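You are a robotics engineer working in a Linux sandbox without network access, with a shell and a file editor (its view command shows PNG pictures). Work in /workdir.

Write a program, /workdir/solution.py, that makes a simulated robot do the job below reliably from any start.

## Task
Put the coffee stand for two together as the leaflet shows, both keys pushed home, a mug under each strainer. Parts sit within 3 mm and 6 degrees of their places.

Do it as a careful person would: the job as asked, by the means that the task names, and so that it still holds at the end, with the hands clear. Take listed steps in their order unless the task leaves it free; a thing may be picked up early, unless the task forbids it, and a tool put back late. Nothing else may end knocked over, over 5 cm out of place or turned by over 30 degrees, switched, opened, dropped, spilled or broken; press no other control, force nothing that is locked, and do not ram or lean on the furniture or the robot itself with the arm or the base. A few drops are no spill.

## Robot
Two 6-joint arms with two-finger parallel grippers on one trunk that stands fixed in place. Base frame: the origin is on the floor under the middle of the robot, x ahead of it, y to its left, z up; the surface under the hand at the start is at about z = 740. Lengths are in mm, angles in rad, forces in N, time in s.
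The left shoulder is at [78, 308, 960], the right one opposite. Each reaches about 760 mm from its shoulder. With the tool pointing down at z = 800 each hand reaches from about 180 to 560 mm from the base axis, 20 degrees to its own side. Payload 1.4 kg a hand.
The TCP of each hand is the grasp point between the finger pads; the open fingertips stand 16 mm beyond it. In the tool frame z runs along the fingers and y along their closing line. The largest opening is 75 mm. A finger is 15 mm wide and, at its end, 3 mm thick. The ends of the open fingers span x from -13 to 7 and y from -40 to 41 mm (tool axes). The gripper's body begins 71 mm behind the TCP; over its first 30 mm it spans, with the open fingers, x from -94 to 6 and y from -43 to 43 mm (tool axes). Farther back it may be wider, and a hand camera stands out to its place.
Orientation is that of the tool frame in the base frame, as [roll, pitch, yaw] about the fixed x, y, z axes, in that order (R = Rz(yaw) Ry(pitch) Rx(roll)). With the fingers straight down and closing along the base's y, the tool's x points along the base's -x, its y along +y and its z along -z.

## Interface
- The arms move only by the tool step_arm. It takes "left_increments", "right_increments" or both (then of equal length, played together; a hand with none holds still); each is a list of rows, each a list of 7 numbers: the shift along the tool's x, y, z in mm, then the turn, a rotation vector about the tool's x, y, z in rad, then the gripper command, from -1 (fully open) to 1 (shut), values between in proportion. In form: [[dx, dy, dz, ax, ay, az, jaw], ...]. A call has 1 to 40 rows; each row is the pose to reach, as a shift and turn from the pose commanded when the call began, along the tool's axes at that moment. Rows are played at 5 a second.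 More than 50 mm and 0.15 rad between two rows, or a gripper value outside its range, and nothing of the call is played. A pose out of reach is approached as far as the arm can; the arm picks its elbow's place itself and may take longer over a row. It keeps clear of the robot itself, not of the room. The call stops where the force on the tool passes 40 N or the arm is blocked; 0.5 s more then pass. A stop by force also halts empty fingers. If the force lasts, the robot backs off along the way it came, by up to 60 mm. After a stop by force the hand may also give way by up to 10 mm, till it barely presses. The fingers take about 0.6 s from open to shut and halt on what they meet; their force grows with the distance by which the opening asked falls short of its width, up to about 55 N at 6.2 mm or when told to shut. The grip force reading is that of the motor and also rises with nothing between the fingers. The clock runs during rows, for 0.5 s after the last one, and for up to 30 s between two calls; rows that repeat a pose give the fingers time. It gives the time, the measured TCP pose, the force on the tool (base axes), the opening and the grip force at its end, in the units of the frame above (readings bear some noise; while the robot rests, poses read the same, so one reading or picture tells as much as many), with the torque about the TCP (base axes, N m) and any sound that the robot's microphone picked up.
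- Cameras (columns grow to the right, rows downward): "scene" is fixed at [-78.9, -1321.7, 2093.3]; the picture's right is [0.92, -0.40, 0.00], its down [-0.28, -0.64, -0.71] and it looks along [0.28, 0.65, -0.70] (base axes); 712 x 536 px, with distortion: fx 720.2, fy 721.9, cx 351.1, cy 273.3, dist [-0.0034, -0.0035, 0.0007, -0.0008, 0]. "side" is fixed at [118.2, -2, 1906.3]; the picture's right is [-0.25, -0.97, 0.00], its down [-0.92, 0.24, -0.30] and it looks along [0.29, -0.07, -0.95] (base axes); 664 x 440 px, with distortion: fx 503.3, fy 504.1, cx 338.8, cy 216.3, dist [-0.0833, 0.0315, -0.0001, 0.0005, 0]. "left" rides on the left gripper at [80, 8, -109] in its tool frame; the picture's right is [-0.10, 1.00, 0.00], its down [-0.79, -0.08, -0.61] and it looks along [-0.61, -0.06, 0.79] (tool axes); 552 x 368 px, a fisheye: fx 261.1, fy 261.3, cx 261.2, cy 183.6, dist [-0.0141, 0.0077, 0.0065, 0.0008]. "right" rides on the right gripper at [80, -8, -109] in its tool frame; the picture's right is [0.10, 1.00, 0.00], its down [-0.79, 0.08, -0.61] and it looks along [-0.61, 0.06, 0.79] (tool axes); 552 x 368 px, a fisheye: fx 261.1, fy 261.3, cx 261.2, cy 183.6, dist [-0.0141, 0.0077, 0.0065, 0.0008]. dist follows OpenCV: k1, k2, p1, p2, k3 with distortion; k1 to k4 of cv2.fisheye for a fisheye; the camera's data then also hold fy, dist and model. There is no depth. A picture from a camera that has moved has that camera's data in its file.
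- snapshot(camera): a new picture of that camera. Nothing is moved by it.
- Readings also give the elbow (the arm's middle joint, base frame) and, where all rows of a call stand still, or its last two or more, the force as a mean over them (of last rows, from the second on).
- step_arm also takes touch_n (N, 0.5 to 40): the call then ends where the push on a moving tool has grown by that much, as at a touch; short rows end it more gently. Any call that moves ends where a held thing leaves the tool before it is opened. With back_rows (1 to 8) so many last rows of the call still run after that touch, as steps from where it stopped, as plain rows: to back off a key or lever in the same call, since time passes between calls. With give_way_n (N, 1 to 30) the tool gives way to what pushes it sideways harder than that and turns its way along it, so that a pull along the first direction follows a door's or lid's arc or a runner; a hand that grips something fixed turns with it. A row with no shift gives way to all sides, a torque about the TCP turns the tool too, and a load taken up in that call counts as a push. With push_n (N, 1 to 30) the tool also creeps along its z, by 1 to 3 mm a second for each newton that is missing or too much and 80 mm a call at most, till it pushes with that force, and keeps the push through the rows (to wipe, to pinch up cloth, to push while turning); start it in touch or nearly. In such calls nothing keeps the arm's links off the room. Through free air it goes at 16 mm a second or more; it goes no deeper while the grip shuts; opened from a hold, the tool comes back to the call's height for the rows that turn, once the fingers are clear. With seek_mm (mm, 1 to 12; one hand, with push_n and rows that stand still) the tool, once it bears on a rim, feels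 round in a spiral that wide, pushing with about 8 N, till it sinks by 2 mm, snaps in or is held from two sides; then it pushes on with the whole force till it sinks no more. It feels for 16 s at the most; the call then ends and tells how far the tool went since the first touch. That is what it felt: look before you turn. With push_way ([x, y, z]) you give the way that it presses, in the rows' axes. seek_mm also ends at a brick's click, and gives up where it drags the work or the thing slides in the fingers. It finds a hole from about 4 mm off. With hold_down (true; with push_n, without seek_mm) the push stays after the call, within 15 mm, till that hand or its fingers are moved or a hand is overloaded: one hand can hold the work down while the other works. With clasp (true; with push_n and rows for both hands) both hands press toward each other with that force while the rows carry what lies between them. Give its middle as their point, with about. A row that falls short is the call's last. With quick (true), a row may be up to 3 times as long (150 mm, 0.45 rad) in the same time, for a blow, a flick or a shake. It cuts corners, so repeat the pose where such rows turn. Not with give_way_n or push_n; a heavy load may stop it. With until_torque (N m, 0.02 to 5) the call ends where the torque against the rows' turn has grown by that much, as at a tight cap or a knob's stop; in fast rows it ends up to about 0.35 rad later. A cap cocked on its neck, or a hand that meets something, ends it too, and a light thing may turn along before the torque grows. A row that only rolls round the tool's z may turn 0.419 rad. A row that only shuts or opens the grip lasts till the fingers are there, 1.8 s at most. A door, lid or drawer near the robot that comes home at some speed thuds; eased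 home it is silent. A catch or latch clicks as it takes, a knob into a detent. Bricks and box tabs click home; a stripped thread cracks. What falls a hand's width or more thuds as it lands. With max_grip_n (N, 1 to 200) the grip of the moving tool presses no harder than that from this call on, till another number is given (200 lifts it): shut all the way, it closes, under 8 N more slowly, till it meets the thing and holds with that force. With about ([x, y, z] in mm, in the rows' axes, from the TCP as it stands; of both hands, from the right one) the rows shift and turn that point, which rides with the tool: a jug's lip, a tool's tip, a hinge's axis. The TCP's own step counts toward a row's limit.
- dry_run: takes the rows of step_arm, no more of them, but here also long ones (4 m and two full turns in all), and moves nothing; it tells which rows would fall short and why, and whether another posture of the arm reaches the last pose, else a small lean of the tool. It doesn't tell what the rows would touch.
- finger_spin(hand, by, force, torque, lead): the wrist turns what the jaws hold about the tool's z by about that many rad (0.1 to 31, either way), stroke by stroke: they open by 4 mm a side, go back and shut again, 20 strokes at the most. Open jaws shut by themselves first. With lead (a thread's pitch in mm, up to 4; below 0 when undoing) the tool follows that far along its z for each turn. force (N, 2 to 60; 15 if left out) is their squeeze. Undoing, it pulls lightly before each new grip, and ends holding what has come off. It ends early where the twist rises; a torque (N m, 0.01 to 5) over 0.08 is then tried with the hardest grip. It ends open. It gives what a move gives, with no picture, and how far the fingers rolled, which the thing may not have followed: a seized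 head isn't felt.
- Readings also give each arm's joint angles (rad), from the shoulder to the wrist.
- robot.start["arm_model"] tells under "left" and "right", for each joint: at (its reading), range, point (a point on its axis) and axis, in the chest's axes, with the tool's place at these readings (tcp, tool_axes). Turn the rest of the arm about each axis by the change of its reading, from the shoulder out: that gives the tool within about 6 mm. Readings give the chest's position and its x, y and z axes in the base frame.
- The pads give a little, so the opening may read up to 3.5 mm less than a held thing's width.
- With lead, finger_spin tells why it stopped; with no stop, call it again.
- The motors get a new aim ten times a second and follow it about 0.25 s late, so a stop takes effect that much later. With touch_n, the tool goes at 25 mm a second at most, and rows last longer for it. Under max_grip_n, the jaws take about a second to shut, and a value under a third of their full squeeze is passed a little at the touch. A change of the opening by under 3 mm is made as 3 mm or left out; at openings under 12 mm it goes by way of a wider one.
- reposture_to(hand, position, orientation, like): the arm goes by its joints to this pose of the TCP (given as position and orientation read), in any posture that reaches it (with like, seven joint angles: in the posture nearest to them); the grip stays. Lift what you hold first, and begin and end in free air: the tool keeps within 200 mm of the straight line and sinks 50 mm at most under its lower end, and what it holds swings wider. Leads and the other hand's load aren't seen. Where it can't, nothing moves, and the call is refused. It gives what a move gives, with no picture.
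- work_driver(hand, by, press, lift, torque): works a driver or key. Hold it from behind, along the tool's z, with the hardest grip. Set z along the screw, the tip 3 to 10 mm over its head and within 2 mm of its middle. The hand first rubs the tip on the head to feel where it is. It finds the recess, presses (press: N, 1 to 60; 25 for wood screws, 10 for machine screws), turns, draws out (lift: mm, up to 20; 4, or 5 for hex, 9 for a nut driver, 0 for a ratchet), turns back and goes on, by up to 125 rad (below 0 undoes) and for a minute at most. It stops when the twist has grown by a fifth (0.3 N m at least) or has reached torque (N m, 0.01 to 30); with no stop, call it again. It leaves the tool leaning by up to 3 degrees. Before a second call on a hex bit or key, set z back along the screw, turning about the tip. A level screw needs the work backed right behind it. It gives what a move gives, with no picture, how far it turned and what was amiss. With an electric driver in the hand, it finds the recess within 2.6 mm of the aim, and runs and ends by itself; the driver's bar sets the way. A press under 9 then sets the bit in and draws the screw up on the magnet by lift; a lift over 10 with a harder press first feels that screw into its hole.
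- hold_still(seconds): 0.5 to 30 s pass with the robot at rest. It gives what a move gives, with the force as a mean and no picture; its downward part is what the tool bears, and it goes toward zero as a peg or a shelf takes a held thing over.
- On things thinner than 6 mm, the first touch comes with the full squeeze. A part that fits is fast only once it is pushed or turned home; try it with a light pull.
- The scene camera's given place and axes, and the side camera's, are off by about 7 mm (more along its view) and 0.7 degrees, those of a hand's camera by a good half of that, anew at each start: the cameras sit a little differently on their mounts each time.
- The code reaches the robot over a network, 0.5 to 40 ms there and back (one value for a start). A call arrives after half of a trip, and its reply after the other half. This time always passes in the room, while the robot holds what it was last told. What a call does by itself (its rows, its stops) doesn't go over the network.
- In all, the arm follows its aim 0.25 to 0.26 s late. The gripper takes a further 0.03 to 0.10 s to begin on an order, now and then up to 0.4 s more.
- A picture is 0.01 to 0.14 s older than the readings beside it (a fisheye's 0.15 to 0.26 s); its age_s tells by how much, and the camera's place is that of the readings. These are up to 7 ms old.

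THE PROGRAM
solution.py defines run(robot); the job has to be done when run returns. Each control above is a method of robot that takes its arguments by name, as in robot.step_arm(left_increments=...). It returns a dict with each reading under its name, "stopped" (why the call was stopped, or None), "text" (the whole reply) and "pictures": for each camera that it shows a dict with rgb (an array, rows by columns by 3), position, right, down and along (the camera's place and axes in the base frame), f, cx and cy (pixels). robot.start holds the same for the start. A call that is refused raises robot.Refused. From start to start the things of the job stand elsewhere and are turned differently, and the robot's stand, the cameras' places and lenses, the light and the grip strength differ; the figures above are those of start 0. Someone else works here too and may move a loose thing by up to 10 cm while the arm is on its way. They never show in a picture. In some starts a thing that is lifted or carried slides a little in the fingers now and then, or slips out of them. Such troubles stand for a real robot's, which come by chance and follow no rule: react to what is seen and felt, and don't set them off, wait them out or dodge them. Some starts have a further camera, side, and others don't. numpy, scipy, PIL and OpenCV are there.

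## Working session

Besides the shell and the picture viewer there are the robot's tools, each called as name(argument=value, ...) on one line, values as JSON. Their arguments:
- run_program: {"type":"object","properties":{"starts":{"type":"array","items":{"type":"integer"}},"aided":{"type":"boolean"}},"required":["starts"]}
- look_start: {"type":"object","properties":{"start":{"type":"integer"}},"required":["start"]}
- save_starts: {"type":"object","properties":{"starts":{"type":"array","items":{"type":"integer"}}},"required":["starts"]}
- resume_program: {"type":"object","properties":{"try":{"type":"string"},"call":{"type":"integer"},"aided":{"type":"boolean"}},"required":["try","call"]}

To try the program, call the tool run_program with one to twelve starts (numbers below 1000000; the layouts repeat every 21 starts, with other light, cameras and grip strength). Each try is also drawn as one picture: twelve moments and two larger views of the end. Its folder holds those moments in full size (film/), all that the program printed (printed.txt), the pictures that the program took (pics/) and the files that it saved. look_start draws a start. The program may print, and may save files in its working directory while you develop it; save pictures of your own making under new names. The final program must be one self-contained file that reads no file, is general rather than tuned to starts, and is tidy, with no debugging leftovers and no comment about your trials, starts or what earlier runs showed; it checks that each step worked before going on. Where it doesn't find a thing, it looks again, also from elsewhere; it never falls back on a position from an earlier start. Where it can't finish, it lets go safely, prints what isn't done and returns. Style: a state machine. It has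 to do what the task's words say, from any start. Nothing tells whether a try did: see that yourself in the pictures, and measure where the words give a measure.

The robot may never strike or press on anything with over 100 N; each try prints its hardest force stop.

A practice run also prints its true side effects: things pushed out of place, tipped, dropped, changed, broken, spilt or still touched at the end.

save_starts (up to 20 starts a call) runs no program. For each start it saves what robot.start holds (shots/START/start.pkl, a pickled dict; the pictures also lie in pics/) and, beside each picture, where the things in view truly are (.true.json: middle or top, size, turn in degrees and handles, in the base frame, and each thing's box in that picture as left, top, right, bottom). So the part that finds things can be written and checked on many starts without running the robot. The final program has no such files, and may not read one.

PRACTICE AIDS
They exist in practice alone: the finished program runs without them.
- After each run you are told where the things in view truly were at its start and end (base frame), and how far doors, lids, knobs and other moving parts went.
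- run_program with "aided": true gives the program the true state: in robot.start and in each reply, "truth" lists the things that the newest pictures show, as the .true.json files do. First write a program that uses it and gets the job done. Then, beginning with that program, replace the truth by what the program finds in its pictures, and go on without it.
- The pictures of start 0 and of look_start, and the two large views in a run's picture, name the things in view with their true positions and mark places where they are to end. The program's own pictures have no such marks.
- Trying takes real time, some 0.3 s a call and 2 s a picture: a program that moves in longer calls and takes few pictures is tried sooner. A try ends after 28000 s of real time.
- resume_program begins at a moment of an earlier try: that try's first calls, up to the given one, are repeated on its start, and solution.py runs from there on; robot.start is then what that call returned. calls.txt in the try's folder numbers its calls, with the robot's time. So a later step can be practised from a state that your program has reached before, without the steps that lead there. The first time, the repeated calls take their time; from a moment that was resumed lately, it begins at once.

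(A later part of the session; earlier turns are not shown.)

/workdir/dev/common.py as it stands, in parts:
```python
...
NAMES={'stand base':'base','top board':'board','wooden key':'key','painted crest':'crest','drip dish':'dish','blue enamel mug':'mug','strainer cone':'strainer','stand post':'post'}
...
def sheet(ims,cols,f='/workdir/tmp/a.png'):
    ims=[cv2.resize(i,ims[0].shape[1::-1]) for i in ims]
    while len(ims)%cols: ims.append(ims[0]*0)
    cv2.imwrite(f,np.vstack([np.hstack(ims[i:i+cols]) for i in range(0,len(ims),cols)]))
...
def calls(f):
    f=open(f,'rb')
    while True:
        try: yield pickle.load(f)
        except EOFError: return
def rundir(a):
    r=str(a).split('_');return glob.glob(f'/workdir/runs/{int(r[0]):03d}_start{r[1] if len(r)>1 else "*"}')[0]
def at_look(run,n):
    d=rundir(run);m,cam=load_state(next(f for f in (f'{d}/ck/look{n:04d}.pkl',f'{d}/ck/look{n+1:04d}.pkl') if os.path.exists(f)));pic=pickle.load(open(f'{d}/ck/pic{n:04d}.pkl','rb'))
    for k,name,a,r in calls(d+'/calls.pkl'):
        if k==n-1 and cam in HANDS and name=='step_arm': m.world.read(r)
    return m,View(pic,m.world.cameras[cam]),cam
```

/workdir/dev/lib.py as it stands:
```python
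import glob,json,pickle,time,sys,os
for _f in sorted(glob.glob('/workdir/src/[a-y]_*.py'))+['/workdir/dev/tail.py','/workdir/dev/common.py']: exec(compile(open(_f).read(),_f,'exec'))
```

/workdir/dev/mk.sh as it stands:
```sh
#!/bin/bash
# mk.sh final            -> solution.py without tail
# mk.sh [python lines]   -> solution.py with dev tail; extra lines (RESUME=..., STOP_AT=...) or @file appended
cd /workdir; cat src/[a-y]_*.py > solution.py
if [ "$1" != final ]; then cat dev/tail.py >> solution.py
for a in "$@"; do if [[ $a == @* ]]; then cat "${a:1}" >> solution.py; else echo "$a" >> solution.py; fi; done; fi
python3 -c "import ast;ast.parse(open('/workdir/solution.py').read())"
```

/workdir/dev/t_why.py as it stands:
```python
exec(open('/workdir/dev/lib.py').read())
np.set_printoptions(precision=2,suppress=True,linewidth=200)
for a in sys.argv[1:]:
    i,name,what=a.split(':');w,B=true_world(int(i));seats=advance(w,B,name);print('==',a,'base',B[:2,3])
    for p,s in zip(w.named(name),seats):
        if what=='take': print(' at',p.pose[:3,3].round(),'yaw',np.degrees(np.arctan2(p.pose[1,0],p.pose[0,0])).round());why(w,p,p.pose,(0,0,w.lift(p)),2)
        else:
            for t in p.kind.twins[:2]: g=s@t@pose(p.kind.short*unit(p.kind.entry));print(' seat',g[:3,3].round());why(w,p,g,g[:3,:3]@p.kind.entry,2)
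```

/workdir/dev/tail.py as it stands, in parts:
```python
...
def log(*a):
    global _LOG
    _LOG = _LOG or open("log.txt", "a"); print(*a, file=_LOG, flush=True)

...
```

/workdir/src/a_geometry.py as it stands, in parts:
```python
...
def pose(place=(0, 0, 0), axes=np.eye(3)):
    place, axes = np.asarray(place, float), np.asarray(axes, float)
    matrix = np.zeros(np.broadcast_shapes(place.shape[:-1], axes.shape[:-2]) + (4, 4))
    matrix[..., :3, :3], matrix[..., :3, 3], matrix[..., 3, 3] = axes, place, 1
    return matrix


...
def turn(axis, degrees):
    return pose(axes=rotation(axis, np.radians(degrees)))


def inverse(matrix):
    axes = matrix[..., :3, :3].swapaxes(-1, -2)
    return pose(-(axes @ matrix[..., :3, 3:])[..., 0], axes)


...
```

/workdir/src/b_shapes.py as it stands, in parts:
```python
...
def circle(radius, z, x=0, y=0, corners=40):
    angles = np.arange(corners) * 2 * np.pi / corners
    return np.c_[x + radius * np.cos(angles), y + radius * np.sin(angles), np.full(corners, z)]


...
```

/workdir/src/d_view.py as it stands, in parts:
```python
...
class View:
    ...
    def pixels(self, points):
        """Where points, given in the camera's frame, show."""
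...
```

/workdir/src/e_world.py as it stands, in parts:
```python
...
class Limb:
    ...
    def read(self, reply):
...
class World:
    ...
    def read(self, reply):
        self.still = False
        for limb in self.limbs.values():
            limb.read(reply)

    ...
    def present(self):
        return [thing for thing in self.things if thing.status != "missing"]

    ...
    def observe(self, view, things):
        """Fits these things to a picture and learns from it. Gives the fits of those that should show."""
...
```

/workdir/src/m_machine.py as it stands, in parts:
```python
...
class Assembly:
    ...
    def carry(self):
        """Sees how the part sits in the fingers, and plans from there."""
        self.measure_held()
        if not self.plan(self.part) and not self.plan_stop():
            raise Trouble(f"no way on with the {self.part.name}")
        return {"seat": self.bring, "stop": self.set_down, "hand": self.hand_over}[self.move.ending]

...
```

```bash
cd /workdir; dev/mk.sh "limit(5000,8)"; cat dev/sm.py
```

```text
# sm.py run [starts] : one line of states per start
import sys,glob,re
run=int(sys.argv[1]);AB=dict(survey='',locate='L',choose='',fetch='f',carry='',set_down='D',hand_over='H',bring='b',line_up='',insert='i',release='r',drive='V',check='',recover='',inspect='INSPECT',give_up='GIVEUP',put_aside='A')
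for d in sorted(glob.glob(f'/workdir/runs/{run:03d}_*'),key=lambda d:int(d.split('start')[1])):
    s=d.split('start')[1]
    if sys.argv[2:] and s not in sys.argv[2:]: continue
    out=s+':';new=True
    for l in open(d+'/log.txt'):
        m=re.match(r'STATE #(\d+) t=\S+ real=\S+ (\w+) ?(\w*)',l)
        if m:
            if m[2]=='fetch' and new: out+=f' {m[3][:3]}{m[1]}';new=False
            out+=AB.get(m[2],m[2])
            if m[2] in('check','recover'): new=True
        elif l.startswith('TROUBLE'): out+='<'+''.join(w[:4].capitalize() for w in l.split()[1:] if w not in('the','its','in','to','a','into','with'))+'>'
        elif 'heard' in l: out+='*'+l.split('heard:')[1].split()[0].strip(',')+'*'
        elif l.startswith('END'): out+=' '+l.strip()
        elif re.match(r'\w+Error',l): out+=' '+l.strip()[:60]
    print(out)
```

run_program(starts=[0,3,5,7,9,15,18,20,8,14], aided=true)

```text
start 0: the program ran to its end; ended at 5108 s after 3602 calls; force stops 0; side effects: none; picture: runs/017_start0/film.png
truly, at the start (base frame, mm): stand post middle [569.0, 175.0, 749.0], turned -179.0 degrees; wooden key middle [573.0, 452.0, 750.0], turned -133.0 degrees; drip dish middle [584.0, -582.0, 748.0], turned 156.0 degrees; blue enamel mug middle [433.0, -279.0, 771.0], turned 69.0 degrees; strainer cone middle [462.0, -499.0, 812.0], turned 0.0 degrees; stand post middle [580.0, 269.0, 749.0], turned 175.0 degrees; wooden key middle [410.0, 190.0, 750.0], turned 72.0 degrees; drip dish middle [322.0, 13.0, 748.0], turned -67.0 degrees; blue enamel mug middle [653.0, -272.0, 771.0], turned -68.0 degrees; strainer cone middle [558.0, -499.0, 812.0], turned 0.0 degrees; top board middle [650.0, -50.0, 759.0], turned -90.0 degrees; painted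 crest middle [580.0, 330.0, 776.0], turned 0.0 degrees
truly, at the end (base frame, mm): stand post middle [495.0, -175.0, 870.0], turned 90.0 degrees; wooden key middle [573.0, 452.0, 750.0], turned -133.0 degrees; drip dish middle [496.0, -107.0, 776.0], turned -127.0 degrees; blue enamel mug middle [485.0, 6.0, 803.0], turned -179.0 degrees; strainer cone middle [462.0, -499.0, 812.0], turned 0.0 degrees; stand post middle [495.0, 75.0, 870.0], turned -90.0 degrees; wooden key middle [494.0, 103.0, 973.0], turned -90.0 degrees; drip dish middle [494.0, 5.0, 776.0], turned 124.0 degrees; blue enamel mug middle [485.0, -106.0, 803.0], turned 179.0 degrees; strainer cone middle [558.0, -499.0, 812.0], turned 0.0 degrees; top board middle [495.0, -50.0, 955.0], turned -90.0 degrees; painted crest middle [580.0, 330.0, 776.0], turned 0.0 degrees
Trouble: the mug sits badly
Trouble: the mug sits badly
Trouble: the post doesn't go into its seat
Trouble: the key isn't where it was
Trouble: the key isn't where it was
Trouble: the key isn't in its seat
Trouble: the right arm was stopped

start 3: the program ran to its end; ended at 2759 s after 2667 calls; force stops 0; side effects: none; picture: runs/017_start3/film.png
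truly, at the start (base frame, mm): stand post middle [557.0, 112.0, 749.0], turned 177.0 degrees; wooden key middle [385.0, 314.0, 750.0], turned 119.0 degrees; drip dish middle [701.0, -475.0, 748.0], turned -107.0 degrees; blue enamel mug middle [318.0, -225.0, 771.0], turned 85.0 degrees; strainer cone middle [462.0, -549.0, 812.0], turned 0.0 degrees; stand post middle [554.0, 192.0, 749.0], turned -178.0 degrees; wooden key middle [559.0, 373.0, 750.0], turned 67.0 degrees; drip dish middle [555.0, -390.0, 748.0], turned -44.0 degrees; blue enamel mug middle [701.0, -319.0, 771.0], turned 160.0 degrees; strainer cone middle [558.0, -549.0, 812.0], turned 0.0 degrees; top board middle [650.0, -100.0, 759.0], turned -90.0 degrees; painted crest middle [580.0, 280.0, 776.0], turned 0.0 degrees
truly, at the end (base frame, mm): stand post middle [495.0, -225.0, 870.0], turned -90.0 degrees; wooden key middle [495.0, 26.0, 972.0], turned -89.0 degrees; drip dish middle [495.0, -43.0, 776.0], turned -86.0 degrees; blue enamel mug middle [485.0, -45.0, 803.0], turned -178.0 degrees; strainer cone middle [462.0, -549.0, 812.0], turned 0.0 degrees; stand post middle [495.0, 24.0, 870.0], turned -90.0 degrees; wooden key middle [495.0, -227.0, 972.0], turned 89.0 degrees; drip dish middle [495.0, -157.0, 776.0], turned -31.0 degrees; blue enamel mug middle [484.0, -156.0, 803.0], turned -180.0 degrees; strainer cone middle [558.0, -549.0, 812.0], turned 0.0 degrees; top board middle [495.0, -101.0, 955.0], turned -90.0 degrees; painted crest middle [513.0, -89.0, 966.0], turned -115.0 degrees
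Trouble: the mug sits badly
Trouble: the crest sits badly
Trouble: the crest sits badly
Trouble: the crest sits badly
Trouble: the crest doesn't go into its seat
Trouble: the crest doesn't go into its seat
Trouble: the crest doesn't go into its seat
Trouble: the crest doesn't go into its seat
Trouble: the crest doesn't go into its seat
Not done: crest, strainer, strainer

start 5: the program ran to its end; ended at 3815 s after 3415 calls; force stops 0; side effects: none; picture: runs/017_start5/film.png
truly, at the start (base frame, mm): stand post middle [436.0, 6.0, 749.0], turned -180.0 degrees; wooden key middle [412.0, 218.0, 750.0], turned -22.0 degrees; drip dish middle [261.0, -550.0, 748.0], turned 18.0 degrees; blue enamel mug middle [260.0, -245.0, 771.0], turned -40.0 degrees; strainer cone middle [462.0, -649.0, 812.0], turned 0.0 degrees; stand post middle [491.0, 107.0, 749.0], turned 174.0 degrees; wooden key middle [501.0, 237.0, 750.0], turned -130.0 degrees; drip dish middle [348.0, -407.0, 748.0], turned -64.0 degrees; blue enamel mug middle [686.0, -494.0, 771.0], turned 77.0 degrees; strainer cone middle [558.0, -649.0, 812.0], turned 0.0 degrees; top board middle [665.0, -218.0, 759.0], turned 83.0 degrees; painted crest middle [580.0, 180.0, 776.0], turned 0.0 degrees; stand base middle [495.0, -200.0, 756.0], turned -90.0 degrees
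truly, at the end (base frame, mm): stand post middle [495.0, -325.0, 870.0], turned -90.0 degrees; wooden key middle [495.0, -73.0, 972.0], turned -86.0 degrees; drip dish middle [494.0, -145.0, 776.0], turned 0.0 degrees; blue enamel mug middle [484.0, -257.0, 803.0], turned 179.0 degrees; strainer cone middle [469.0, -146.0, 937.0], turned -94.0 degrees; stand post middle [495.0, -75.0, 870.0], turned -90.0 degrees; wooden key middle [495.0, -327.0, 972.0], turned 86.0 degrees; drip dish middle [495.0, -255.0, 776.0], turned 117.0 degrees; blue enamel mug middle [484.0, -144.0, 803.0], turned -179.0 degrees; strainer cone middle [558.0, -649.0, 812.0], turned 0.0 degrees; top board middle [494.0, -201.0, 955.0], turned -90.0 degrees; painted crest middle [536.0, -200.0, 982.0], turned -92.0 degrees
Trouble: the mug isn't where it was
Trouble: the mug doesn't go into its seat
Trouble: the mug sits badly
Trouble: the key doesn't go into its seat
Trouble: the crest sits badly
Trouble: the crest sits badly
Trouble: the strainer sits badly
Trouble: the strainer doesn't go into its seat
Trouble: the strainer sits badly
Trouble: the strainer isn't where it was
Not found: strainer
Not done: strainer, strainer

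start 7: the program ran to its end; ended at 2683 s after 2950 calls; force stops 0; side effects: duo crest is still touched; picture: runs/017_start7/film.png
truly, at the start (base frame, mm): stand post middle [509.0, 314.0, 749.0], turned -174.0 degrees; wooden key middle [426.0, 576.0, 750.0], turned -141.0 degrees; drip dish middle [297.0, 18.0, 748.0], turned -111.0 degrees; blue enamel mug middle [574.0, -170.0, 771.0], turned -88.0 degrees; strainer cone middle [412.0, -349.0, 812.0], turned 0.0 degrees; stand post middle [440.0, 406.0, 749.0], turned 177.0 degrees; wooden key middle [330.0, 279.0, 750.0], turned 91.0 degrees; drip dish middle [292.0, -233.0, 748.0], turned 159.0 degrees; blue enamel mug middle [686.0, -210.0, 771.0], turned -47.0 degrees; strainer cone middle [508.0, -349.0, 812.0], turned 0.0 degrees; top board middle [600.0, 100.0, 759.0], turned -90.0 degrees; painted crest middle [530.0, 480.0, 776.0], turned 0.0 degrees
truly, at the end (base frame, mm): stand post middle [445.0, 225.0, 870.0], turned 89.0 degrees; wooden key middle [445.0, 227.0, 972.0], turned -88.0 degrees; drip dish middle [445.0, 45.0, 776.0], turned -127.0 degrees; blue enamel mug middle [434.0, 45.0, 803.0], turned -180.0 degrees; strainer cone middle [412.0, -349.0, 812.0], turned 0.0 degrees; stand post middle [445.0, -25.0, 870.0], turned -90.0 degrees; wooden key middle [445.0, -27.0, 972.0], turned 89.0 degrees; drip dish middle [444.0, 157.0, 776.0], turned 66.0 degrees; blue enamel mug middle [435.0, 156.0, 803.0], turned -178.0 degrees; strainer cone middle [508.0, -349.0, 812.0], turned 0.0 degrees; top board middle [445.0, 100.0, 955.0], turned -90.0 degrees; painted crest middle [200.0, 481.0, 1003.0], turned 54.0 degrees
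Trouble: the post doesn't go into its seat
Trouble: the post doesn't go into its seat
Trouble: the post doesn't go into its seat
Trouble: the post doesn't go into its seat
Trouble: the post doesn't go into its seat
Trouble: the key isn't where it was
Trouble: the crest doesn't go into its seat
Trouble: the crest doesn't go into its seat
Trouble: the crest doesn't go into its seat
Trouble: the crest doesn't go into its seat
Trouble: the crest doesn't go into its seat
Trouble: the crest doesn't go into its seat
Trouble: the crest doesn't go into its seat
Trouble: the crest doesn't go into its seat
Trouble: the crest meets something on its way down
Not done: crest, strainer, strainer

start 9: the program ran to its end; ended at 2154 s after 2195 calls; force stops 0; side effects: duo crest is still touched; picture: runs/017_start9/film.png
truly, at the start (base frame, mm): stand post middle [437.0, 268.0, 749.0], turned 179.0 degrees; wooden key middle [296.0, 336.0, 750.0], turned 120.0 degrees; drip dish middle [296.0, 34.0, 748.0], turned -34.0 degrees; blue enamel mug middle [662.0, -270.0, 771.0], turned 51.0 degrees; strainer cone middle [412.0, -399.0, 812.0], turned 0.0 degrees; stand post middle [469.0, 360.0, 749.0], turned -179.0 degrees; wooden key middle [390.0, 437.0, 750.0], turned 83.0 degrees; drip dish middle [228.0, -172.0, 748.0], turned -104.0 degrees; blue enamel mug middle [544.0, -229.0, 771.0], turned -83.0 degrees; strainer cone middle [508.0, -399.0, 812.0], turned 0.0 degrees; top board middle [616.0, 58.0, 759.0], turned 78.0 degrees; painted crest middle [530.0, 430.0, 776.0], turned 0.0 degrees; stand base middle [445.0, 50.0, 756.0], turned -90.0 degrees
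truly, at the end (base frame, mm): stand post middle [445.0, 175.0, 870.0], turned -91.0 degrees; wooden key middle [445.0, -78.0, 972.0], turned 89.0 degrees; drip dish middle [445.0, 107.0, 776.0], turned -174.0 degrees; blue enamel mug middle [434.0, 107.0, 803.0], turned -180.0 degrees; strainer cone middle [412.0, -399.0, 812.0], turned 0.0 degrees; stand post middle [445.0, -75.0, 870.0], turned 89.0 degrees; wooden key middle [445.0, 176.0, 972.0], turned -88.0 degrees; drip dish middle [446.0, -5.0, 776.0], turned -87.0 degrees; blue enamel mug middle [435.0, -6.0, 803.0], turned 180.0 degrees; strainer cone middle [508.0, -399.0, 812.0], turned 0.0 degrees; top board middle [445.0, 49.0, 955.0], turned -90.0 degrees; painted crest middle [196.0, 479.0, 1002.0], turned 54.0 degrees
Trouble: the crest doesn't go into its seat
Trouble: the crest doesn't go into its seat
Trouble: the crest doesn't go into its seat
Trouble: the crest doesn't go into its seat
Trouble: the crest doesn't go into its seat
Trouble: the crest doesn't go into its seat
Trouble: the crest doesn't go into its seat
Trouble: the crest doesn't go into its seat
Trouble: the right arm was stopped
Not done: crest, strainer, strainer

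start 15: the program ran to its end; ended at 2610 s after 2297 calls; force stops 0; side effects: none; picture: runs/017_start15/film.png
truly, at the start (base frame, mm): stand post middle [580.0, 207.0, 749.0], turned -177.0 degrees; wooden key middle [325.0, 353.0, 750.0], turned 71.0 degrees; drip dish middle [282.0, -399.0, 748.0], turned 3.0 degrees; blue enamel mug middle [451.0, -246.0, 771.0], turned 92.0 degrees; strainer cone middle [462.0, -449.0, 812.0], turned 0.0 degrees; stand post middle [589.0, 299.0, 749.0], turned -175.0 degrees; wooden key middle [211.0, 175.0, 750.0], turned -159.0 degrees; drip dish middle [566.0, -274.0, 748.0], turned 174.0 degrees; blue enamel mug middle [332.0, -219.0, 771.0], turned -46.0 degrees; strainer cone middle [558.0, -449.0, 812.0], turned 0.0 degrees; top board middle [650.0, 0.0, 759.0], turned -90.0 degrees; painted crest middle [580.0, 380.0, 776.0], turned 0.0 degrees; stand base middle [495.0, 0.0, 756.0], turned -90.0 degrees
truly, at the end (base frame, mm): stand post middle [495.0, -125.0, 870.0], turned 90.0 degrees; wooden key middle [495.0, 127.0, 972.0], turned -88.0 degrees; drip dish middle [496.0, -55.0, 776.0], turned 168.0 degrees; blue enamel mug middle [484.0, 57.0, 803.0], turned -178.0 degrees; strainer cone middle [457.0, -449.0, 812.0], turned -12.0 degrees; stand post middle [495.0, 125.0, 870.0], turned -90.0 degrees; wooden key middle [495.0, -126.0, 972.0], turned 90.0 degrees; drip dish middle [496.0, 57.0, 776.0], turned -144.0 degrees; blue enamel mug middle [485.0, -57.0, 803.0], turned -179.0 degrees; strainer cone middle [558.0, -449.0, 812.0], turned 0.0 degrees; top board middle [495.0, 0.0, 955.0], turned -90.0 degrees; painted crest middle [537.0, -1.0, 982.0], turned -90.0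 degrees
Trouble: the post has left the fingers
Trouble: the key isn't where it was
Trouble: the key isn't where it was
Trouble: the crest sits badly
Trouble: the crest sits badly
Trouble: the crest sits badly
Trouble: the crest sits badly
Trouble: the crest sits badly
Trouble: the strainer meets something on its way down
Trouble: the strainer meets something on its way down
Trouble: the strainer meets something on its way down
Trouble: the strainer meets something on its way down
Trouble: the strainer meets something on its way down
Trouble: the strainer meets something on its way down
Trouble: the strainer meets something on its way down
Trouble: the strainer meets something on its way down
Not done: strainer, strainer

start 18: the program ran to its end; ended at 589 s after 462 calls; force stops 0; side effects: none; picture: runs/017_start18/film.png
truly, at the start (base frame, mm): stand post middle [550.0, 204.0, 749.0], turned 180.0 degrees; wooden key middle [327.0, 148.0, 750.0], turned -128.0 degrees; drip dish middle [313.0, -103.0, 748.0], turned 84.0 degrees; blue enamel mug middle [371.0, -305.0, 771.0], turned -9.0 degrees; strainer cone middle [462.0, -449.0, 812.0], turned 0.0 degrees; stand post middle [550.0, 308.0, 749.0], turned -173.0 degrees; wooden key middle [358.0, 451.0, 750.0], turned -158.0 degrees; drip dish middle [522.0, -229.0, 748.0], turned 24.0 degrees; blue enamel mug middle [650.0, -287.0, 771.0], turned -55.0 degrees; strainer cone middle [558.0, -449.0, 812.0], turned 0.0 degrees; top board middle [653.0, 3.0, 759.0], turned -90.0 degrees; painted crest middle [580.0, 380.0, 776.0], turned 0.0 degrees; stand base middle [495.0, 0.0, 756.0], turned -90.0 degrees
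truly, at the end (base frame, mm): stand post middle [550.0, 204.0, 749.0], turned 180.0 degrees; wooden key middle [327.0, 148.0, 750.0], turned -128.0 degrees; drip dish middle [496.0, -57.0, 776.0], turned -43.0 degrees; blue enamel mug middle [485.0, -56.0, 803.0], turned 180.0 degrees; strainer cone middle [462.0, -449.0, 812.0], turned 0.0 degrees; stand post middle [550.0, 308.0, 749.0], turned -173.0 degrees; wooden key middle [358.0, 451.0, 750.0], turned -158.0 degrees; drip dish middle [496.0, 56.0, 776.0], turned -65.0 degrees; blue enamel mug middle [650.0, -287.0, 771.0], turned -55.0 degrees; strainer cone middle [558.0, -449.0, 812.0], turned 0.0 degrees; top board middle [653.0, 3.0, 759.0], turned -90.0 degrees; painted crest middle [580.0, 380.0, 776.0], turned 0.0 degrees
Trouble: the fingers don't hold the dish
No view: the left arm was stopped
Trouble: no way to bring a mug to its place
Trouble: no way to bring a mug to its place
Trouble: no way to bring a mug to its place
Not done: mug, post, post, board, key, key, crest, strainer, strainer

start 20: the program ran to its end; ended at 3655 s after 3619 calls; force stops 0; side effects: duo cone1 is still touched; picture: runs/017_start20/film.png
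truly, at the start (base frame, mm): stand post middle [551.0, 112.0, 749.0], turned -174.0 degrees; wooden key middle [588.0, 367.0, 750.0], turned -119.0 degrees; drip dish middle [233.0, -425.0, 748.0], turned 8.0 degrees; blue enamel mug middle [360.0, -368.0, 771.0], turned -70.0 degrees; strainer cone middle [462.0, -549.0, 812.0], turned 0.0 degrees; stand post middle [568.0, 211.0, 749.0], turned 175.0 degrees; wooden key middle [414.0, 235.0, 750.0], turned 78.0 degrees; drip dish middle [342.0, -215.0, 748.0], turned 26.0 degrees; blue enamel mug middle [636.0, -311.0, 771.0], turned -14.0 degrees; strainer cone middle [558.0, -549.0, 812.0], turned 0.0 degrees; top board middle [650.0, -100.0, 759.0], turned -90.0 degrees; painted crest middle [580.0, 280.0, 776.0], turned 0.0 degrees; stand base middle [495.0, -100.0, 756.0], turned -90.0 degrees
truly, at the end (base frame, mm): stand post middle [495.0, -225.0, 870.0], turned 90.0 degrees; wooden key middle [495.0, -226.0, 972.0], turned 95.0 degrees; drip dish middle [495.0, -155.0, 776.0], turned -155.0 degrees; blue enamel mug middle [483.0, -157.0, 803.0], turned 179.0 degrees; strainer cone middle [469.0, -44.0, 937.0], turned -90.0 degrees; stand post middle [495.0, 25.0, 870.0], turned -90.0 degrees; wooden key middle [496.0, 27.0, 972.0], turned -91.0 degrees; drip dish middle [494.0, -43.0, 776.0], turned 70.0 degrees; blue enamel mug middle [484.0, -45.0, 803.0], turned 179.0 degrees; strainer cone middle [474.0, -153.0, 938.0], turned -88.0 degrees; top board middle [495.0, -99.0, 955.0], turned -90.0 degrees; painted crest middle [537.0, -99.0, 982.0], turned -87.0 degrees; stand base middle [495.0, -100.0, 756.0], turned -90.0 degrees
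Trouble: the post doesn't go into its seat
Trouble: the post doesn't go into its seat
Trouble: the post doesn't go into its seat
Trouble: the post doesn't go into its seat
Trouble: the post doesn't go into its seat
Trouble: the post isn't where it was
Trouble: the crest doesn't go into its seat
Trouble: the strainer sits badly
Trouble: the strainer sits badly
Trouble: the strainer doesn't show well in the fingers
Trouble: the left arm was stopped
Trouble: the strainer sits badly
Trouble: the strainer doesn't go into its seat
Trouble: the strainer sits badly

start 8: the program ran to its end; ended at 3644 s after 3503 calls; force stops 0; side effects: duo cone0 is still touched; picture: runs/017_start8/film.png
truly, at the start (base frame, mm): stand post middle [447.0, -25.0, 749.0], turned -180.0 degrees; wooden key middle [293.0, 59.0, 750.0], turned -128.0 degrees; drip dish middle [271.0, -410.0, 748.0], turned -4.0 degrees; blue enamel mug middle [275.0, -290.0, 771.0], turned -5.0 degrees; strainer cone middle [412.0, -699.0, 812.0], turned 0.0 degrees; stand post middle [463.0, 50.0, 749.0], turned 177.0 degrees; wooden key middle [332.0, 180.0, 750.0], turned 109.0 degrees; drip dish middle [605.0, -554.0, 748.0], turned 92.0 degrees; blue enamel mug middle [314.0, -556.0, 771.0], turned -49.0 degrees; strainer cone middle [508.0, -699.0, 812.0], turned 0.0 degrees; top board middle [600.0, -250.0, 759.0], turned -90.0 degrees; painted crest middle [530.0, 130.0, 776.0], turned 0.0 degrees; stand base middle [445.0, -250.0, 756.0], turned -90.0 degrees
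truly, at the end (base frame, mm): stand post middle [445.0, -375.0, 870.0], turned -90.0 degrees; wooden key middle [445.0, -124.0, 972.0], turned -90.0 degrees; drip dish middle [446.0, -306.0, 776.0], turned 128.0 degrees; blue enamel mug middle [434.0, -192.0, 803.0], turned 169.0 degrees; strainer cone middle [425.0, -306.0, 938.0], turned -90.0 degrees; stand post middle [445.0, -125.0, 870.0], turned -90.0 degrees; wooden key middle [446.0, -380.0, 972.0], turned 88.0 degrees; drip dish middle [446.0, -195.0, 776.0], turned -42.0 degrees; blue enamel mug middle [434.0, -305.0, 803.0], turned 179.0 degrees; strainer cone middle [508.0, -699.0, 812.0], turned 0.0 degrees; top board middle [445.0, -250.0, 955.0], turned -90.0 degrees; painted crest middle [487.0, -249.0, 982.0], turned 92.0 degrees; stand base middle [445.0, -250.0, 756.0], turned -90.0 degrees; leaflet middle [779.0, -163.0, 873.0], turned -90.0 degrees
Trouble: the crest doesn't go into its seat
Trouble: the crest doesn't go into its seat
Trouble: the left arm has no free way
Trouble: the crest sits badly
Trouble: the crest sits badly
Trouble: the crest sits badly
Trouble: the crest sits badly
Trouble: the right arm was stopped
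Trouble: the right arm was stopped
Trouble: the strainer doesn't go into its seat
Trouble: the strainer doesn't go into its seat
Trouble: the strainer doesn't go into its seat
Trouble: the right arm was stopped

start 14: the program ran to its end; ended at 2229 s after 2218 calls; force stops 0; side effects: duo crest is still touched; picture: runs/017_start14/film.png
truly, at the start (base frame, mm): stand post middle [525.0, 208.0, 749.0], turned 179.0 degrees; wooden key middle [659.0, 315.0, 750.0], turned -179.0 degrees; drip dish middle [244.0, -129.0, 748.0], turned -85.0 degrees; blue enamel mug middle [358.0, -283.0, 771.0], turned 87.0 degrees; strainer cone middle [412.0, -449.0, 812.0], turned 0.0 degrees; stand post middle [469.0, 288.0, 749.0], turned 178.0 degrees; wooden key middle [256.0, 301.0, 750.0], turned 24.0 degrees; drip dish middle [556.0, -230.0, 748.0], turned -173.0 degrees; blue enamel mug middle [652.0, -342.0, 771.0], turned -44.0 degrees; strainer cone middle [508.0, -449.0, 812.0], turned 0.0 degrees; top board middle [600.0, 0.0, 759.0], turned -90.0 degrees; painted crest middle [530.0, 380.0, 776.0], turned 0.0 degrees; stand base middle [445.0, 0.0, 756.0], turned -90.0 degrees
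truly, at the end (base frame, mm): stand post middle [445.0, -125.0, 870.0], turned 89.0 degrees; wooden key middle [445.0, -126.0, 972.0], turned 88.0 degrees; drip dish middle [445.0, -55.0, 776.0], turned 143.0 degrees; blue enamel mug middle [434.0, -56.0, 803.0], turned -180.0 degrees; strainer cone middle [412.0, -449.0, 812.0], turned 0.0 degrees; stand post middle [445.0, 124.0, 870.0], turned -90.0 degrees; wooden key middle [445.0, 130.0, 972.0], turned -89.0 degrees; drip dish middle [444.0, 56.0, 776.0], turned -137.0 degrees; blue enamel mug middle [435.0, 55.0, 803.0], turned -179.0 degrees; strainer cone middle [508.0, -449.0, 812.0], turned 0.0 degrees; top board middle [446.0, -1.0, 955.0], turned -90.0 degrees; painted crest middle [211.0, 496.0, 986.0], turned 55.0 degrees
Trouble: the mug isn't where it was
Trouble: the mug has left the fingers
Trouble: the crest doesn't go into its seat
No view: the right arm was stopped
Trouble: the crest doesn't go into its seat
Trouble: the crest doesn't go into its seat
Trouble: the crest doesn't go into its seat
Trouble: the crest doesn't go into its seat
Trouble: the crest doesn't go into its seat
Trouble: the crest doesn't go into its seat
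Trouble: the crest doesn't go into its seat
Trouble: the crest meets something on its way down
Not done: crest, strainer, strainer
```

```bash
cd /workdir; export OMP_NUM_THREADS=1
python3 dev/sm.py 17 | sed -E 's/(bi{6}<CresDoesGoSeat>){2,}/(bi6<CresNoGo>)xN/g; s/DoesGoSeat/NoGo/g; s/i{6}/i6/g' | cut -c1-620; python3 dev/zoom.py 4 330 $(python3 - <<'E'
import re
out=[]
for s in (7,9,14,3):
    T=open(f'/workdir/runs/017_start{s}/log.txt').read();i=T.index('line_up crest')
    out.append(f"17_{s}:"+','.join(re.findall(r'LOOK #(\d+)',T[i:])[:2]))
print(*out)
E
)
```

```text
0:L dis43fbir dis104fbir mug168fbiiiir<MugSitsBadl>L mug372fbiiiir<MugSitsBadl>L mug579fbiiir mug732fbir boa813fDfDfbi6<PostNoGo>bir pos1115fDfbir boa1232fbir key1304fbirV<KeyIsn'WherItWas>V<KeyIsn'WherItWas><KeyIsn'Seat>LLLLLLLLLL<RighArmWasStop>LLLLLLLLLLLLLLLLLLLLLLLLLLLLLLLLLLLLLLLLLLLLLLLLLLLLLLLLLLLLLLLLLLLLLLLLLLLLLLLLLLLLLLLLLLLLLLLLLLLLLLLLLLLLLLLLLLLLLLLLLLLLLLLLLLLLLLLLLLLLLLLLLLLLLLL END real=5003
3:LLL dis63fbir dis116fDfbir mug227fbir<MugSitsBadl>L mug320fbiiiir mug501fbiiiir boa680fDfDfbir pos838fHbir boa932fbir key1005fbirV key1088fDfbirV cre1221fHHHHbiir<CresSitsBadl>L cre1449fbiiiir<CresSitsBadl>L cre1602fHHHbir<CresSitsBadl>L cre1774fbi6<CresNoGo>Hbi6<CresNoGo>Hbi6<CresNoGo>HH(bi6<CresNoGo>)xNGIVEUP END real=3830
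5:L dis44fbir dis100fDfbir mug199f<MugIsn'WherItWas>L mug211fbir mug291fbi6<MugNoGo>biiir<MugSitsBadl>L mug682fbiiiiir pos904fbir pos982fHbir boa1082fDfbir key1206fbi6<KeyNoGo>birV key1469fDfbirV cre1603fHHHHHHHHHHHHHHbir<CresSitsBadl>L cre2084fHHbir<CresSitsBadl>L cre2233fHHHHHHbir str2474fDfbiiiiir<StraSitsBadl>L str2770fbi6<StraNoGo>biiiiir<StraSitsBadl>L str3244f<StraIsn'WherItWas>LGIVEUP END real=4911
7:L dis39fDfDfbir dis186fbir mug247fbir mug319fDfbiiir pos509fbir pos576fDfbi6<PostNoGo>bi6<PostNoGo>bi6<PostNoGo>bi6<PostNoGo>bi6<PostNoGo>Hbi6r boa1525fbir key1595fbirV key1682fbirV<KeyIsn'WherItWas>V cre1777f(bi6<CresNoGo>)xNGIVEUP END real=3872
8:L dis43fbir dis104fDfbir mug212fbir mug279fbir pos353fbir pos425fHbir boa524fbir key596fbirV key676fDfbirV cre810fHHH(bi6<CresNoGo>)xNHHHH<LeftArmHasNoFreeWay>HHHbir<CresSitsBadl>L cre1466fHHHHHHHHHHHHHHHHHHbir<CresSitsBadl>L cre2061fbiiir<CresSitsBadl>L cre2186fbiiiir<CresSitsBadl>L cre2314fbiiir str2435fDfbi<RighArmWasStop>bi<RighArmWasStop>bi6<StraNoGo>bi6<StraNoGo>bi6<StraNoGo>bi<RighArmWasStop>biii END real=5017
9:L dis30fDfbir dis137fbir mug199fbir mug275fbiiiiir pos503fbir pos584fDfbiir boa729fHbir key834fHHbirV key986fbirV cre1066f(bi6<CresNoGo>)xNGIVEUP END real=3190
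14:L dis44fDfDfbir dis185fDfbir mug286fbir mug359f<MugIsn'WherItWas>L mug371fDfb<MugHasLeftFing>L mug444fbiiir pos593fbir pos659fDfbir boa777fbir key856fDfbirV key978fDfbirV cre1096f(bi6<CresNoGo>)xND cre1760f(bi6<CresNoGo>)xNGIVEUP END real=3087
15:L dis102fbir dis162fDfbir mug270fbir mug351fbir pos430fDfbir pos543fDf<PostHasLeftFing>L pos616fbir boa690fbir key766fbirV key869f<KeyIsn'WherItWas>L key887f<KeyIsn'WherItWas>LL key995fbirV cre1088fDfHbi6r<CresSitsBadl>L cre1357fbir<CresSitsBadl>L cre1446fbiiiir<CresSitsBadl>L cre1593fbiiiir<CresSitsBadl>L cre1772fbi6r<CresSitsBadl>L cre1962fbir str2037fD<StraMeetSomeOnWayDown>D<StraMeetSomeOnWayDown>D<StraMeetSomeOnWayDown>D<StraMeetSomeOnWayDown>D<StraMeetSomeOnWayDown>D<StraMeetSomeOnWayDown>D<StraMeetSomeOnWayDown>D<StraMeetSomeOnWayDown>GIVEUP END real=3204
18:L dis57f<FingDon'HoldDish>L dis83fDfDfDfbir dis268fDfbir mug371fbir<NoWayBrinMugPlac>L<NoWayBrinMugPlac>L<NoWayBrinMugPlac>GIVEUP END real=782
20:L dis43fbir dis104fbiiir mug208fbir mug289fbiir pos399fDfbir pos520fDfbi6<PostNoGo>bi6<PostNoGo>bi6<PostNoGo>bi6<PostNoGo>bi6<PostNoGo>H<PostIsn'WherItWas>D pos1384fbir boa1466fbir key1540fbirV key1626fDfbirV cre1764fHHHHHbi6<CresNoGo>HHHbiiir str2238fDfbir<StraSitsBadl>L str2400fbi6r str2672fDfbir<StraSitsBadl>L str2840fbH<StraDoesShowWellFing>bi<LeftArmWasStop>biiir<StraSitsBadl>L str3099fbi6<StraNoGo>biir<StraSitsBadl>L str3478fbiii END real=5012
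```

View /workdir/tmp/a.png

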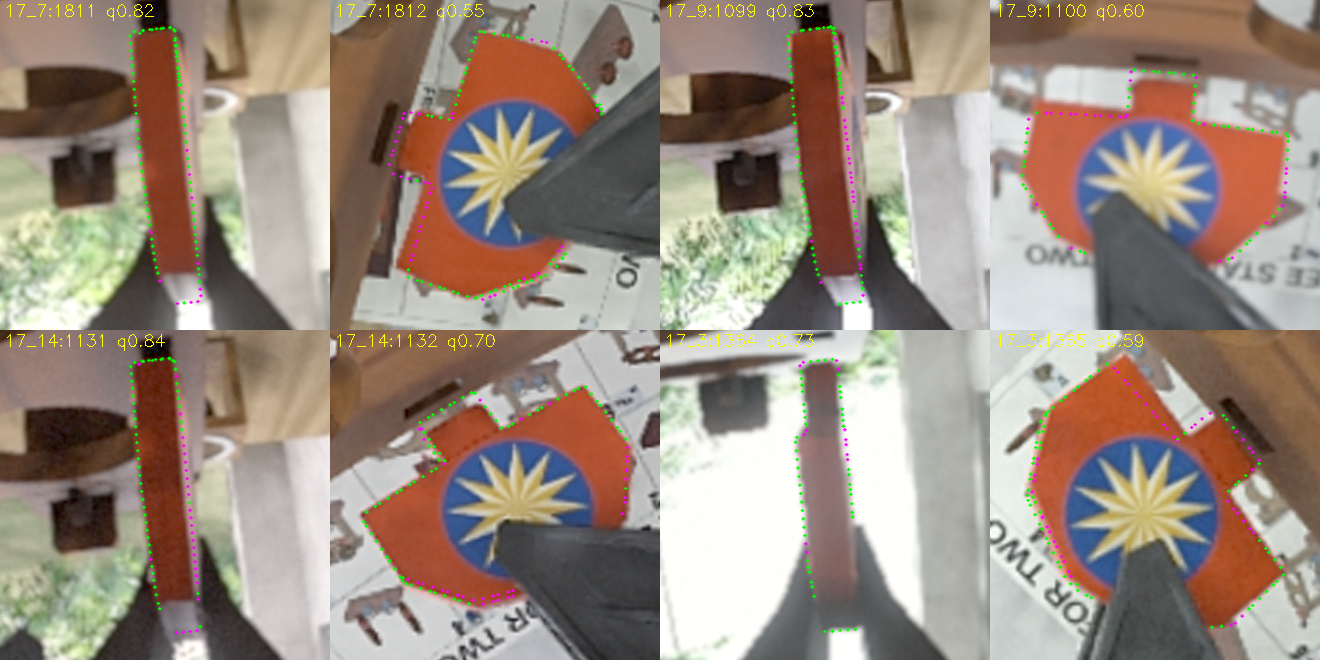

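```bash
cd /workdir; export OMP_NUM_THREADS=1; cat > tmp/rect.py <<'E'
exec(open('/workdir/dev/lib.py').read())
ims=[]
for r,n in (('17_9',1100),('17_14',1132),('17_3',1365)):
    m,v,cam=at_look(r,n);w=m.world;w.observe(v,[t for t in w.present() if t.shape.clear]);p=m.part
    R=inverse(v.frame.pose)@p.pose;y=4*np.sign(inverse(R)[1,3]);k=4.4
    x,z=np.meshgrid(np.arange(-50,50,1/k),np.arange(72,-8,-1/k));u=v.pixels(carry(R,np.c_[x.ravel(),np.full(x.size,y),z.ravel()])).astype('f').reshape(*x.shape,2)
    im=cv2.remap(np.ascontiguousarray(v.rgb[...,::-1]),u,None,cv2.INTER_CUBIC)
    for a in range(-40,41,10):
        for b in range(0,71,10): cv2.circle(im,(int((a+50)*k),int((72-b)*k)),1,(0,255,0),-1)
    ims.append(im)
sheet(ims,3)
E
python3 tmp/rect.py; for s in 0 3 5 7 8 9 14 15 20; do echo -n "$s: "; awk '/^STATE.* drive/{d=1} /^STATE/&&!/drive/{d=0} d&&/ n14 d\[ *-?0\. +-?17.5/{for(i=1;i<=NF;i++) if($i~/^g[0-9]/) printf "%s %s%s ",$1,$3,$i}' runs/017_start$s/log.txt; echo; done
```

```text
0: 
3: #1077 lg29.4 #1210 rg29.4 
5: #1458 lg29.6 #1592 rg29.8 
7: #1671 rg29.4 #1766 lg29.4 
8: #665 rg29.7 #790 rg29.7 
9: #975 rg29.2 #1055 lg29.6 
14: #967 lg29.4 #1085 rg29.4 
15: #849 lg28.3 #1077 rg29.4 
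20: #1615 lg28.9 #1753 rg29.2 
```

View /workdir/tmp/a.png

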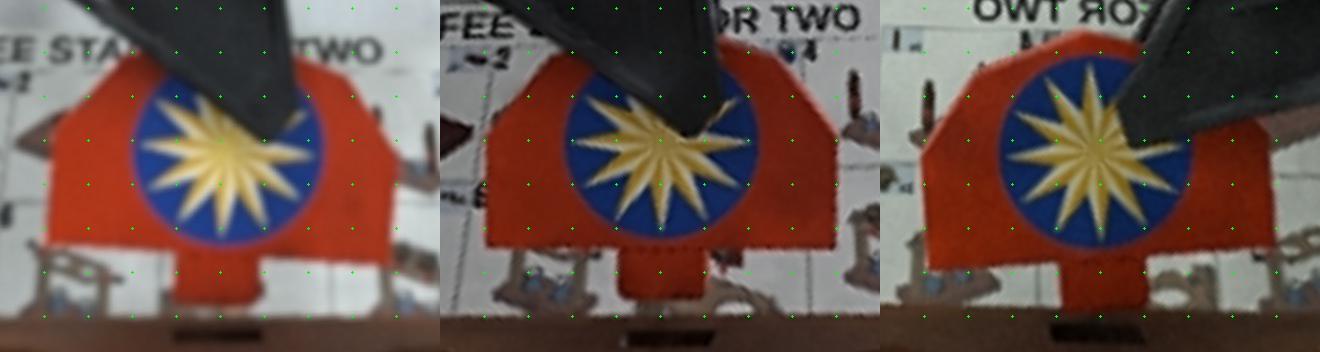

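```bash
cd /workdir; export OMP_NUM_THREADS=1; cat > dev/t_track.py <<'E'
# t_track.py run_start part [from] : true places of a kind of part in the base's frame, whenever they change
exec(open('/workdir/dev/lib.py').read())
for r in sys.argv[2:]:
    d=rundir(r);last={};B=None;out=r+':'
    for k,name,a,rep in calls(d+'/calls.pkl'):
        tr=rep.get('truth');tr=tr if isinstance(tr,list) else (tr or {}).get('things',[])
        for t in tr:
            if t['name']=='stand base': B=pose([*t['centre'][:2],740])@turn(Z,t['yaw']);y0=t['yaw']
        for t in tr:
            if NAMES.get(t['name'])==sys.argv[1] and B is not None:
                c=carry(inverse(B),[t['centre']])[0]
                if abs(c[1])>50 or abs(c[0])>175: continue
                s=f"({c[0]:.0f},{c[1]:.0f},{c[2]:.0f} y{(t['yaw']-y0+180)%360-180:.0f} t{t['tilt']})"
                if last.get(c[0]>0)!=s: out+=f' #{k}{s}';last[c[0]>0]=s
    print(out[:int(os.environ.get('W',700))])
E
python3 dev/t_track.py key 17_7 17_8 17_14 17_0 17_20; grep -m3 -h "wooden key" -A0 /dev/null; python3 - <<'E'
import pickle
f=open('/workdir/runs/017_start7/calls.pkl','rb');last=None
while True:
    try: k,n,a,r=pickle.load(f)
    except EOFError: break
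    tr=r.get('truth');tr=tr if isinstance(tr,list) else (tr or {}).get('things',[])
    for t in tr:
        if t['name']=='wooden key': last=t
print(last)
E
```

```text
17_7: #1617(172,1,233 y-180 t4) #1618(172,0,234 y-179 t3) #1619(171,1,238 y-180 t4) #1622(171,1,239 y-180 t4) #1625(171,1,239 y-179 t4) #1631(164,3,236 y-179 t2) #1632(160,2,235 y-178 t2) #1636(163,-2,234 y-179 t2) #1637(159,-2,232 y-179 t1) #1638(159,-2,233 y-180 t2) #1639(157,-1,235 y-180 t2) #1641(157,0,234 y-180 t2) #1643(155,-1,233 y-179 t2) #1644(151,-1,233 y-179 t2) #1645(148,0,233 y-179 t2) #1646(145,0,233 y-179 t2) #1651(146,0,232 y-180 t0) #1671(129,0,233 y179 t1) #1672(126,0,232 y179 t0) #1703(-170,0,240 y0 t1) #1707(-169,0,240 y0 t1) #1711(-167,0,238 y0 t1) #1712(-163,-1,233 y1 t1) #1713(-162,0,234 y1 t0) #1717(-160,0,234 y1 t0) #1718(-159,0,234 y1 t0) #1721(-156,0,234 y1 t0) #17
17_8: #619(173,-2,238 y-180 t1) #620(172,-2,239 y-180 t2) #623(171,-2,239 y-180 t2) #627(167,0,237 y-180 t2) #628(164,1,235 y-180 t3) #629(164,0,234 y-180 t2) #632(160,1,234 y-180 t2) #633(160,0,234 y-180 t2) #634(158,0,234 y-180 t2) #635(156,0,234 y-180 t2) #636(154,0,235 y-180 t2) #637(150,1,234 y-180 t2) #638(148,0,234 y-180 t2) #639(146,0,234 y-180 t2) #640(145,0,234 y-180 t2) #644(147,0,232 y179 t0) #665(129,0,233 y179 t1) #666(127,0,232 y-180 t0) #740(-169,-1,236 y0 t1) #741(-168,0,239 y0 t1) #748(-163,1,237 y0 t1) #752(-159,-1,233 y0 t1) #753(-159,0,233 y1 t1) #754(-159,0,233 y0 t1) #755(-159,0,235 y0 t1) #756(-159,0,234 y0 t1) #757(-157,1,234 y0 t1) #758(-157,-1,234 y0 t1) #759(-157,
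17_14: #921(-171,0,240 y0 t3) #929(-166,0,238 y0 t2) #930(-163,0,232 y0 t1) #931(-162,1,234 y0 t1) #935(-160,1,233 y1 t1) #936(-158,1,234 y1 t1) #937(-155,0,234 y1 t1) #938(-153,0,234 y1 t1) #939(-149,0,234 y0 t1) #940(-146,0,234 y0 t1) #941(-142,0,234 y0 t1) #946(-147,0,232 y1 t0) #967(-128,0,233 y0 t1) #968(-126,0,232 y0 t0) #1043(172,2,240 y-180 t5) #1050(168,1,234 y-180 t6) #1051(164,0,233 y-180 t6) #1055(158,0,234 y-180 t5) #1056(157,0,234 y-180 t4) #1057(155,0,234 y-180 t4) #1058(151,0,234 y-180 t4) #1059(147,0,233 y-180 t4) #1059(-127,0,232 y0 t0) #1060(145,0,233 y-180 t4) #1060(-128,0,232 y0 t0) #1065(147,-1,232 y-180 t0) #1065(-125,0,232 y0 t0) #1085(128,0,233 y-180 t1) #1086(126,0,
17_0: #1325(-174,0,244 y-1 t5) #1326(-173,1,241 y0 t6) #1327(-171,1,239 y0 t6) #1328(-170,1,239 y0 t6) #1334(-167,0,236 y0 t6) #1335(-163,0,236 y-1 t6) #1339(-159,-1,234 y-1 t6) #1341(-159,0,234 y0 t7) #1343(-158,0,234 y-1 t6) #1344(-155,-1,234 y-1 t6) #1345(-155,1,233 y0 t7) #1346(-153,0,233 y0 t6) #1347(-149,0,233 y0 t6) #1348(-146,-1,234 y0 t7) #1349(-143,0,234 y0 t6) #1354(-153,-1,233 y0 t9)
17_20: #1563(-170,1,241 y0 t1) #1570(-167,1,237 y0 t1) #1571(-163,0,234 y1 t1) #1572(-162,0,232 y1 t1) #1573(-160,-1,235 y0 t0) #1574(-160,-1,236 y0 t0) #1577(-156,-1,234 y1 t0) #1581(-155,0,234 y1 t0) #1582(-152,-1,236 y1 t0) #1583(-151,-1,236 y1 t1) #1584(-146,0,235 y1 t0) #1586(-145,0,234 y1 t1) #1587(-144,1,234 y2 t1) #1592(-147,1,232 y1 t0) #1615(-126,1,233 y1 t0) #1616(-125,0,232 y1 t0) #1702(-45,14,333 y-158 t30) #1702(-125,0,232 y1 t0) #1704(173,0,240 y179 t2) #1708(173,0,239 y179 t2) #1709(172,0,239 y179 t2) #1712(167,0,236 y179 t1) #1713(164,0,235 y-180 t1) #1717(161,-1,234 y-180 t2) #1718(158,-1,234 y-180 t2) #1719(158,0,233 y-180 t2) #1720(157,0,233 y-180 t2) #1721(154,-2,233 y-1
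{'name': 'wooden key', 'centre': [445.0, -27.0, 972.0], 'size': [48.0, 18.0, 20.0], 'yaw': 89.0, 'tilt': 0, 'foot_top_z': [962.0, 982.0]}
```

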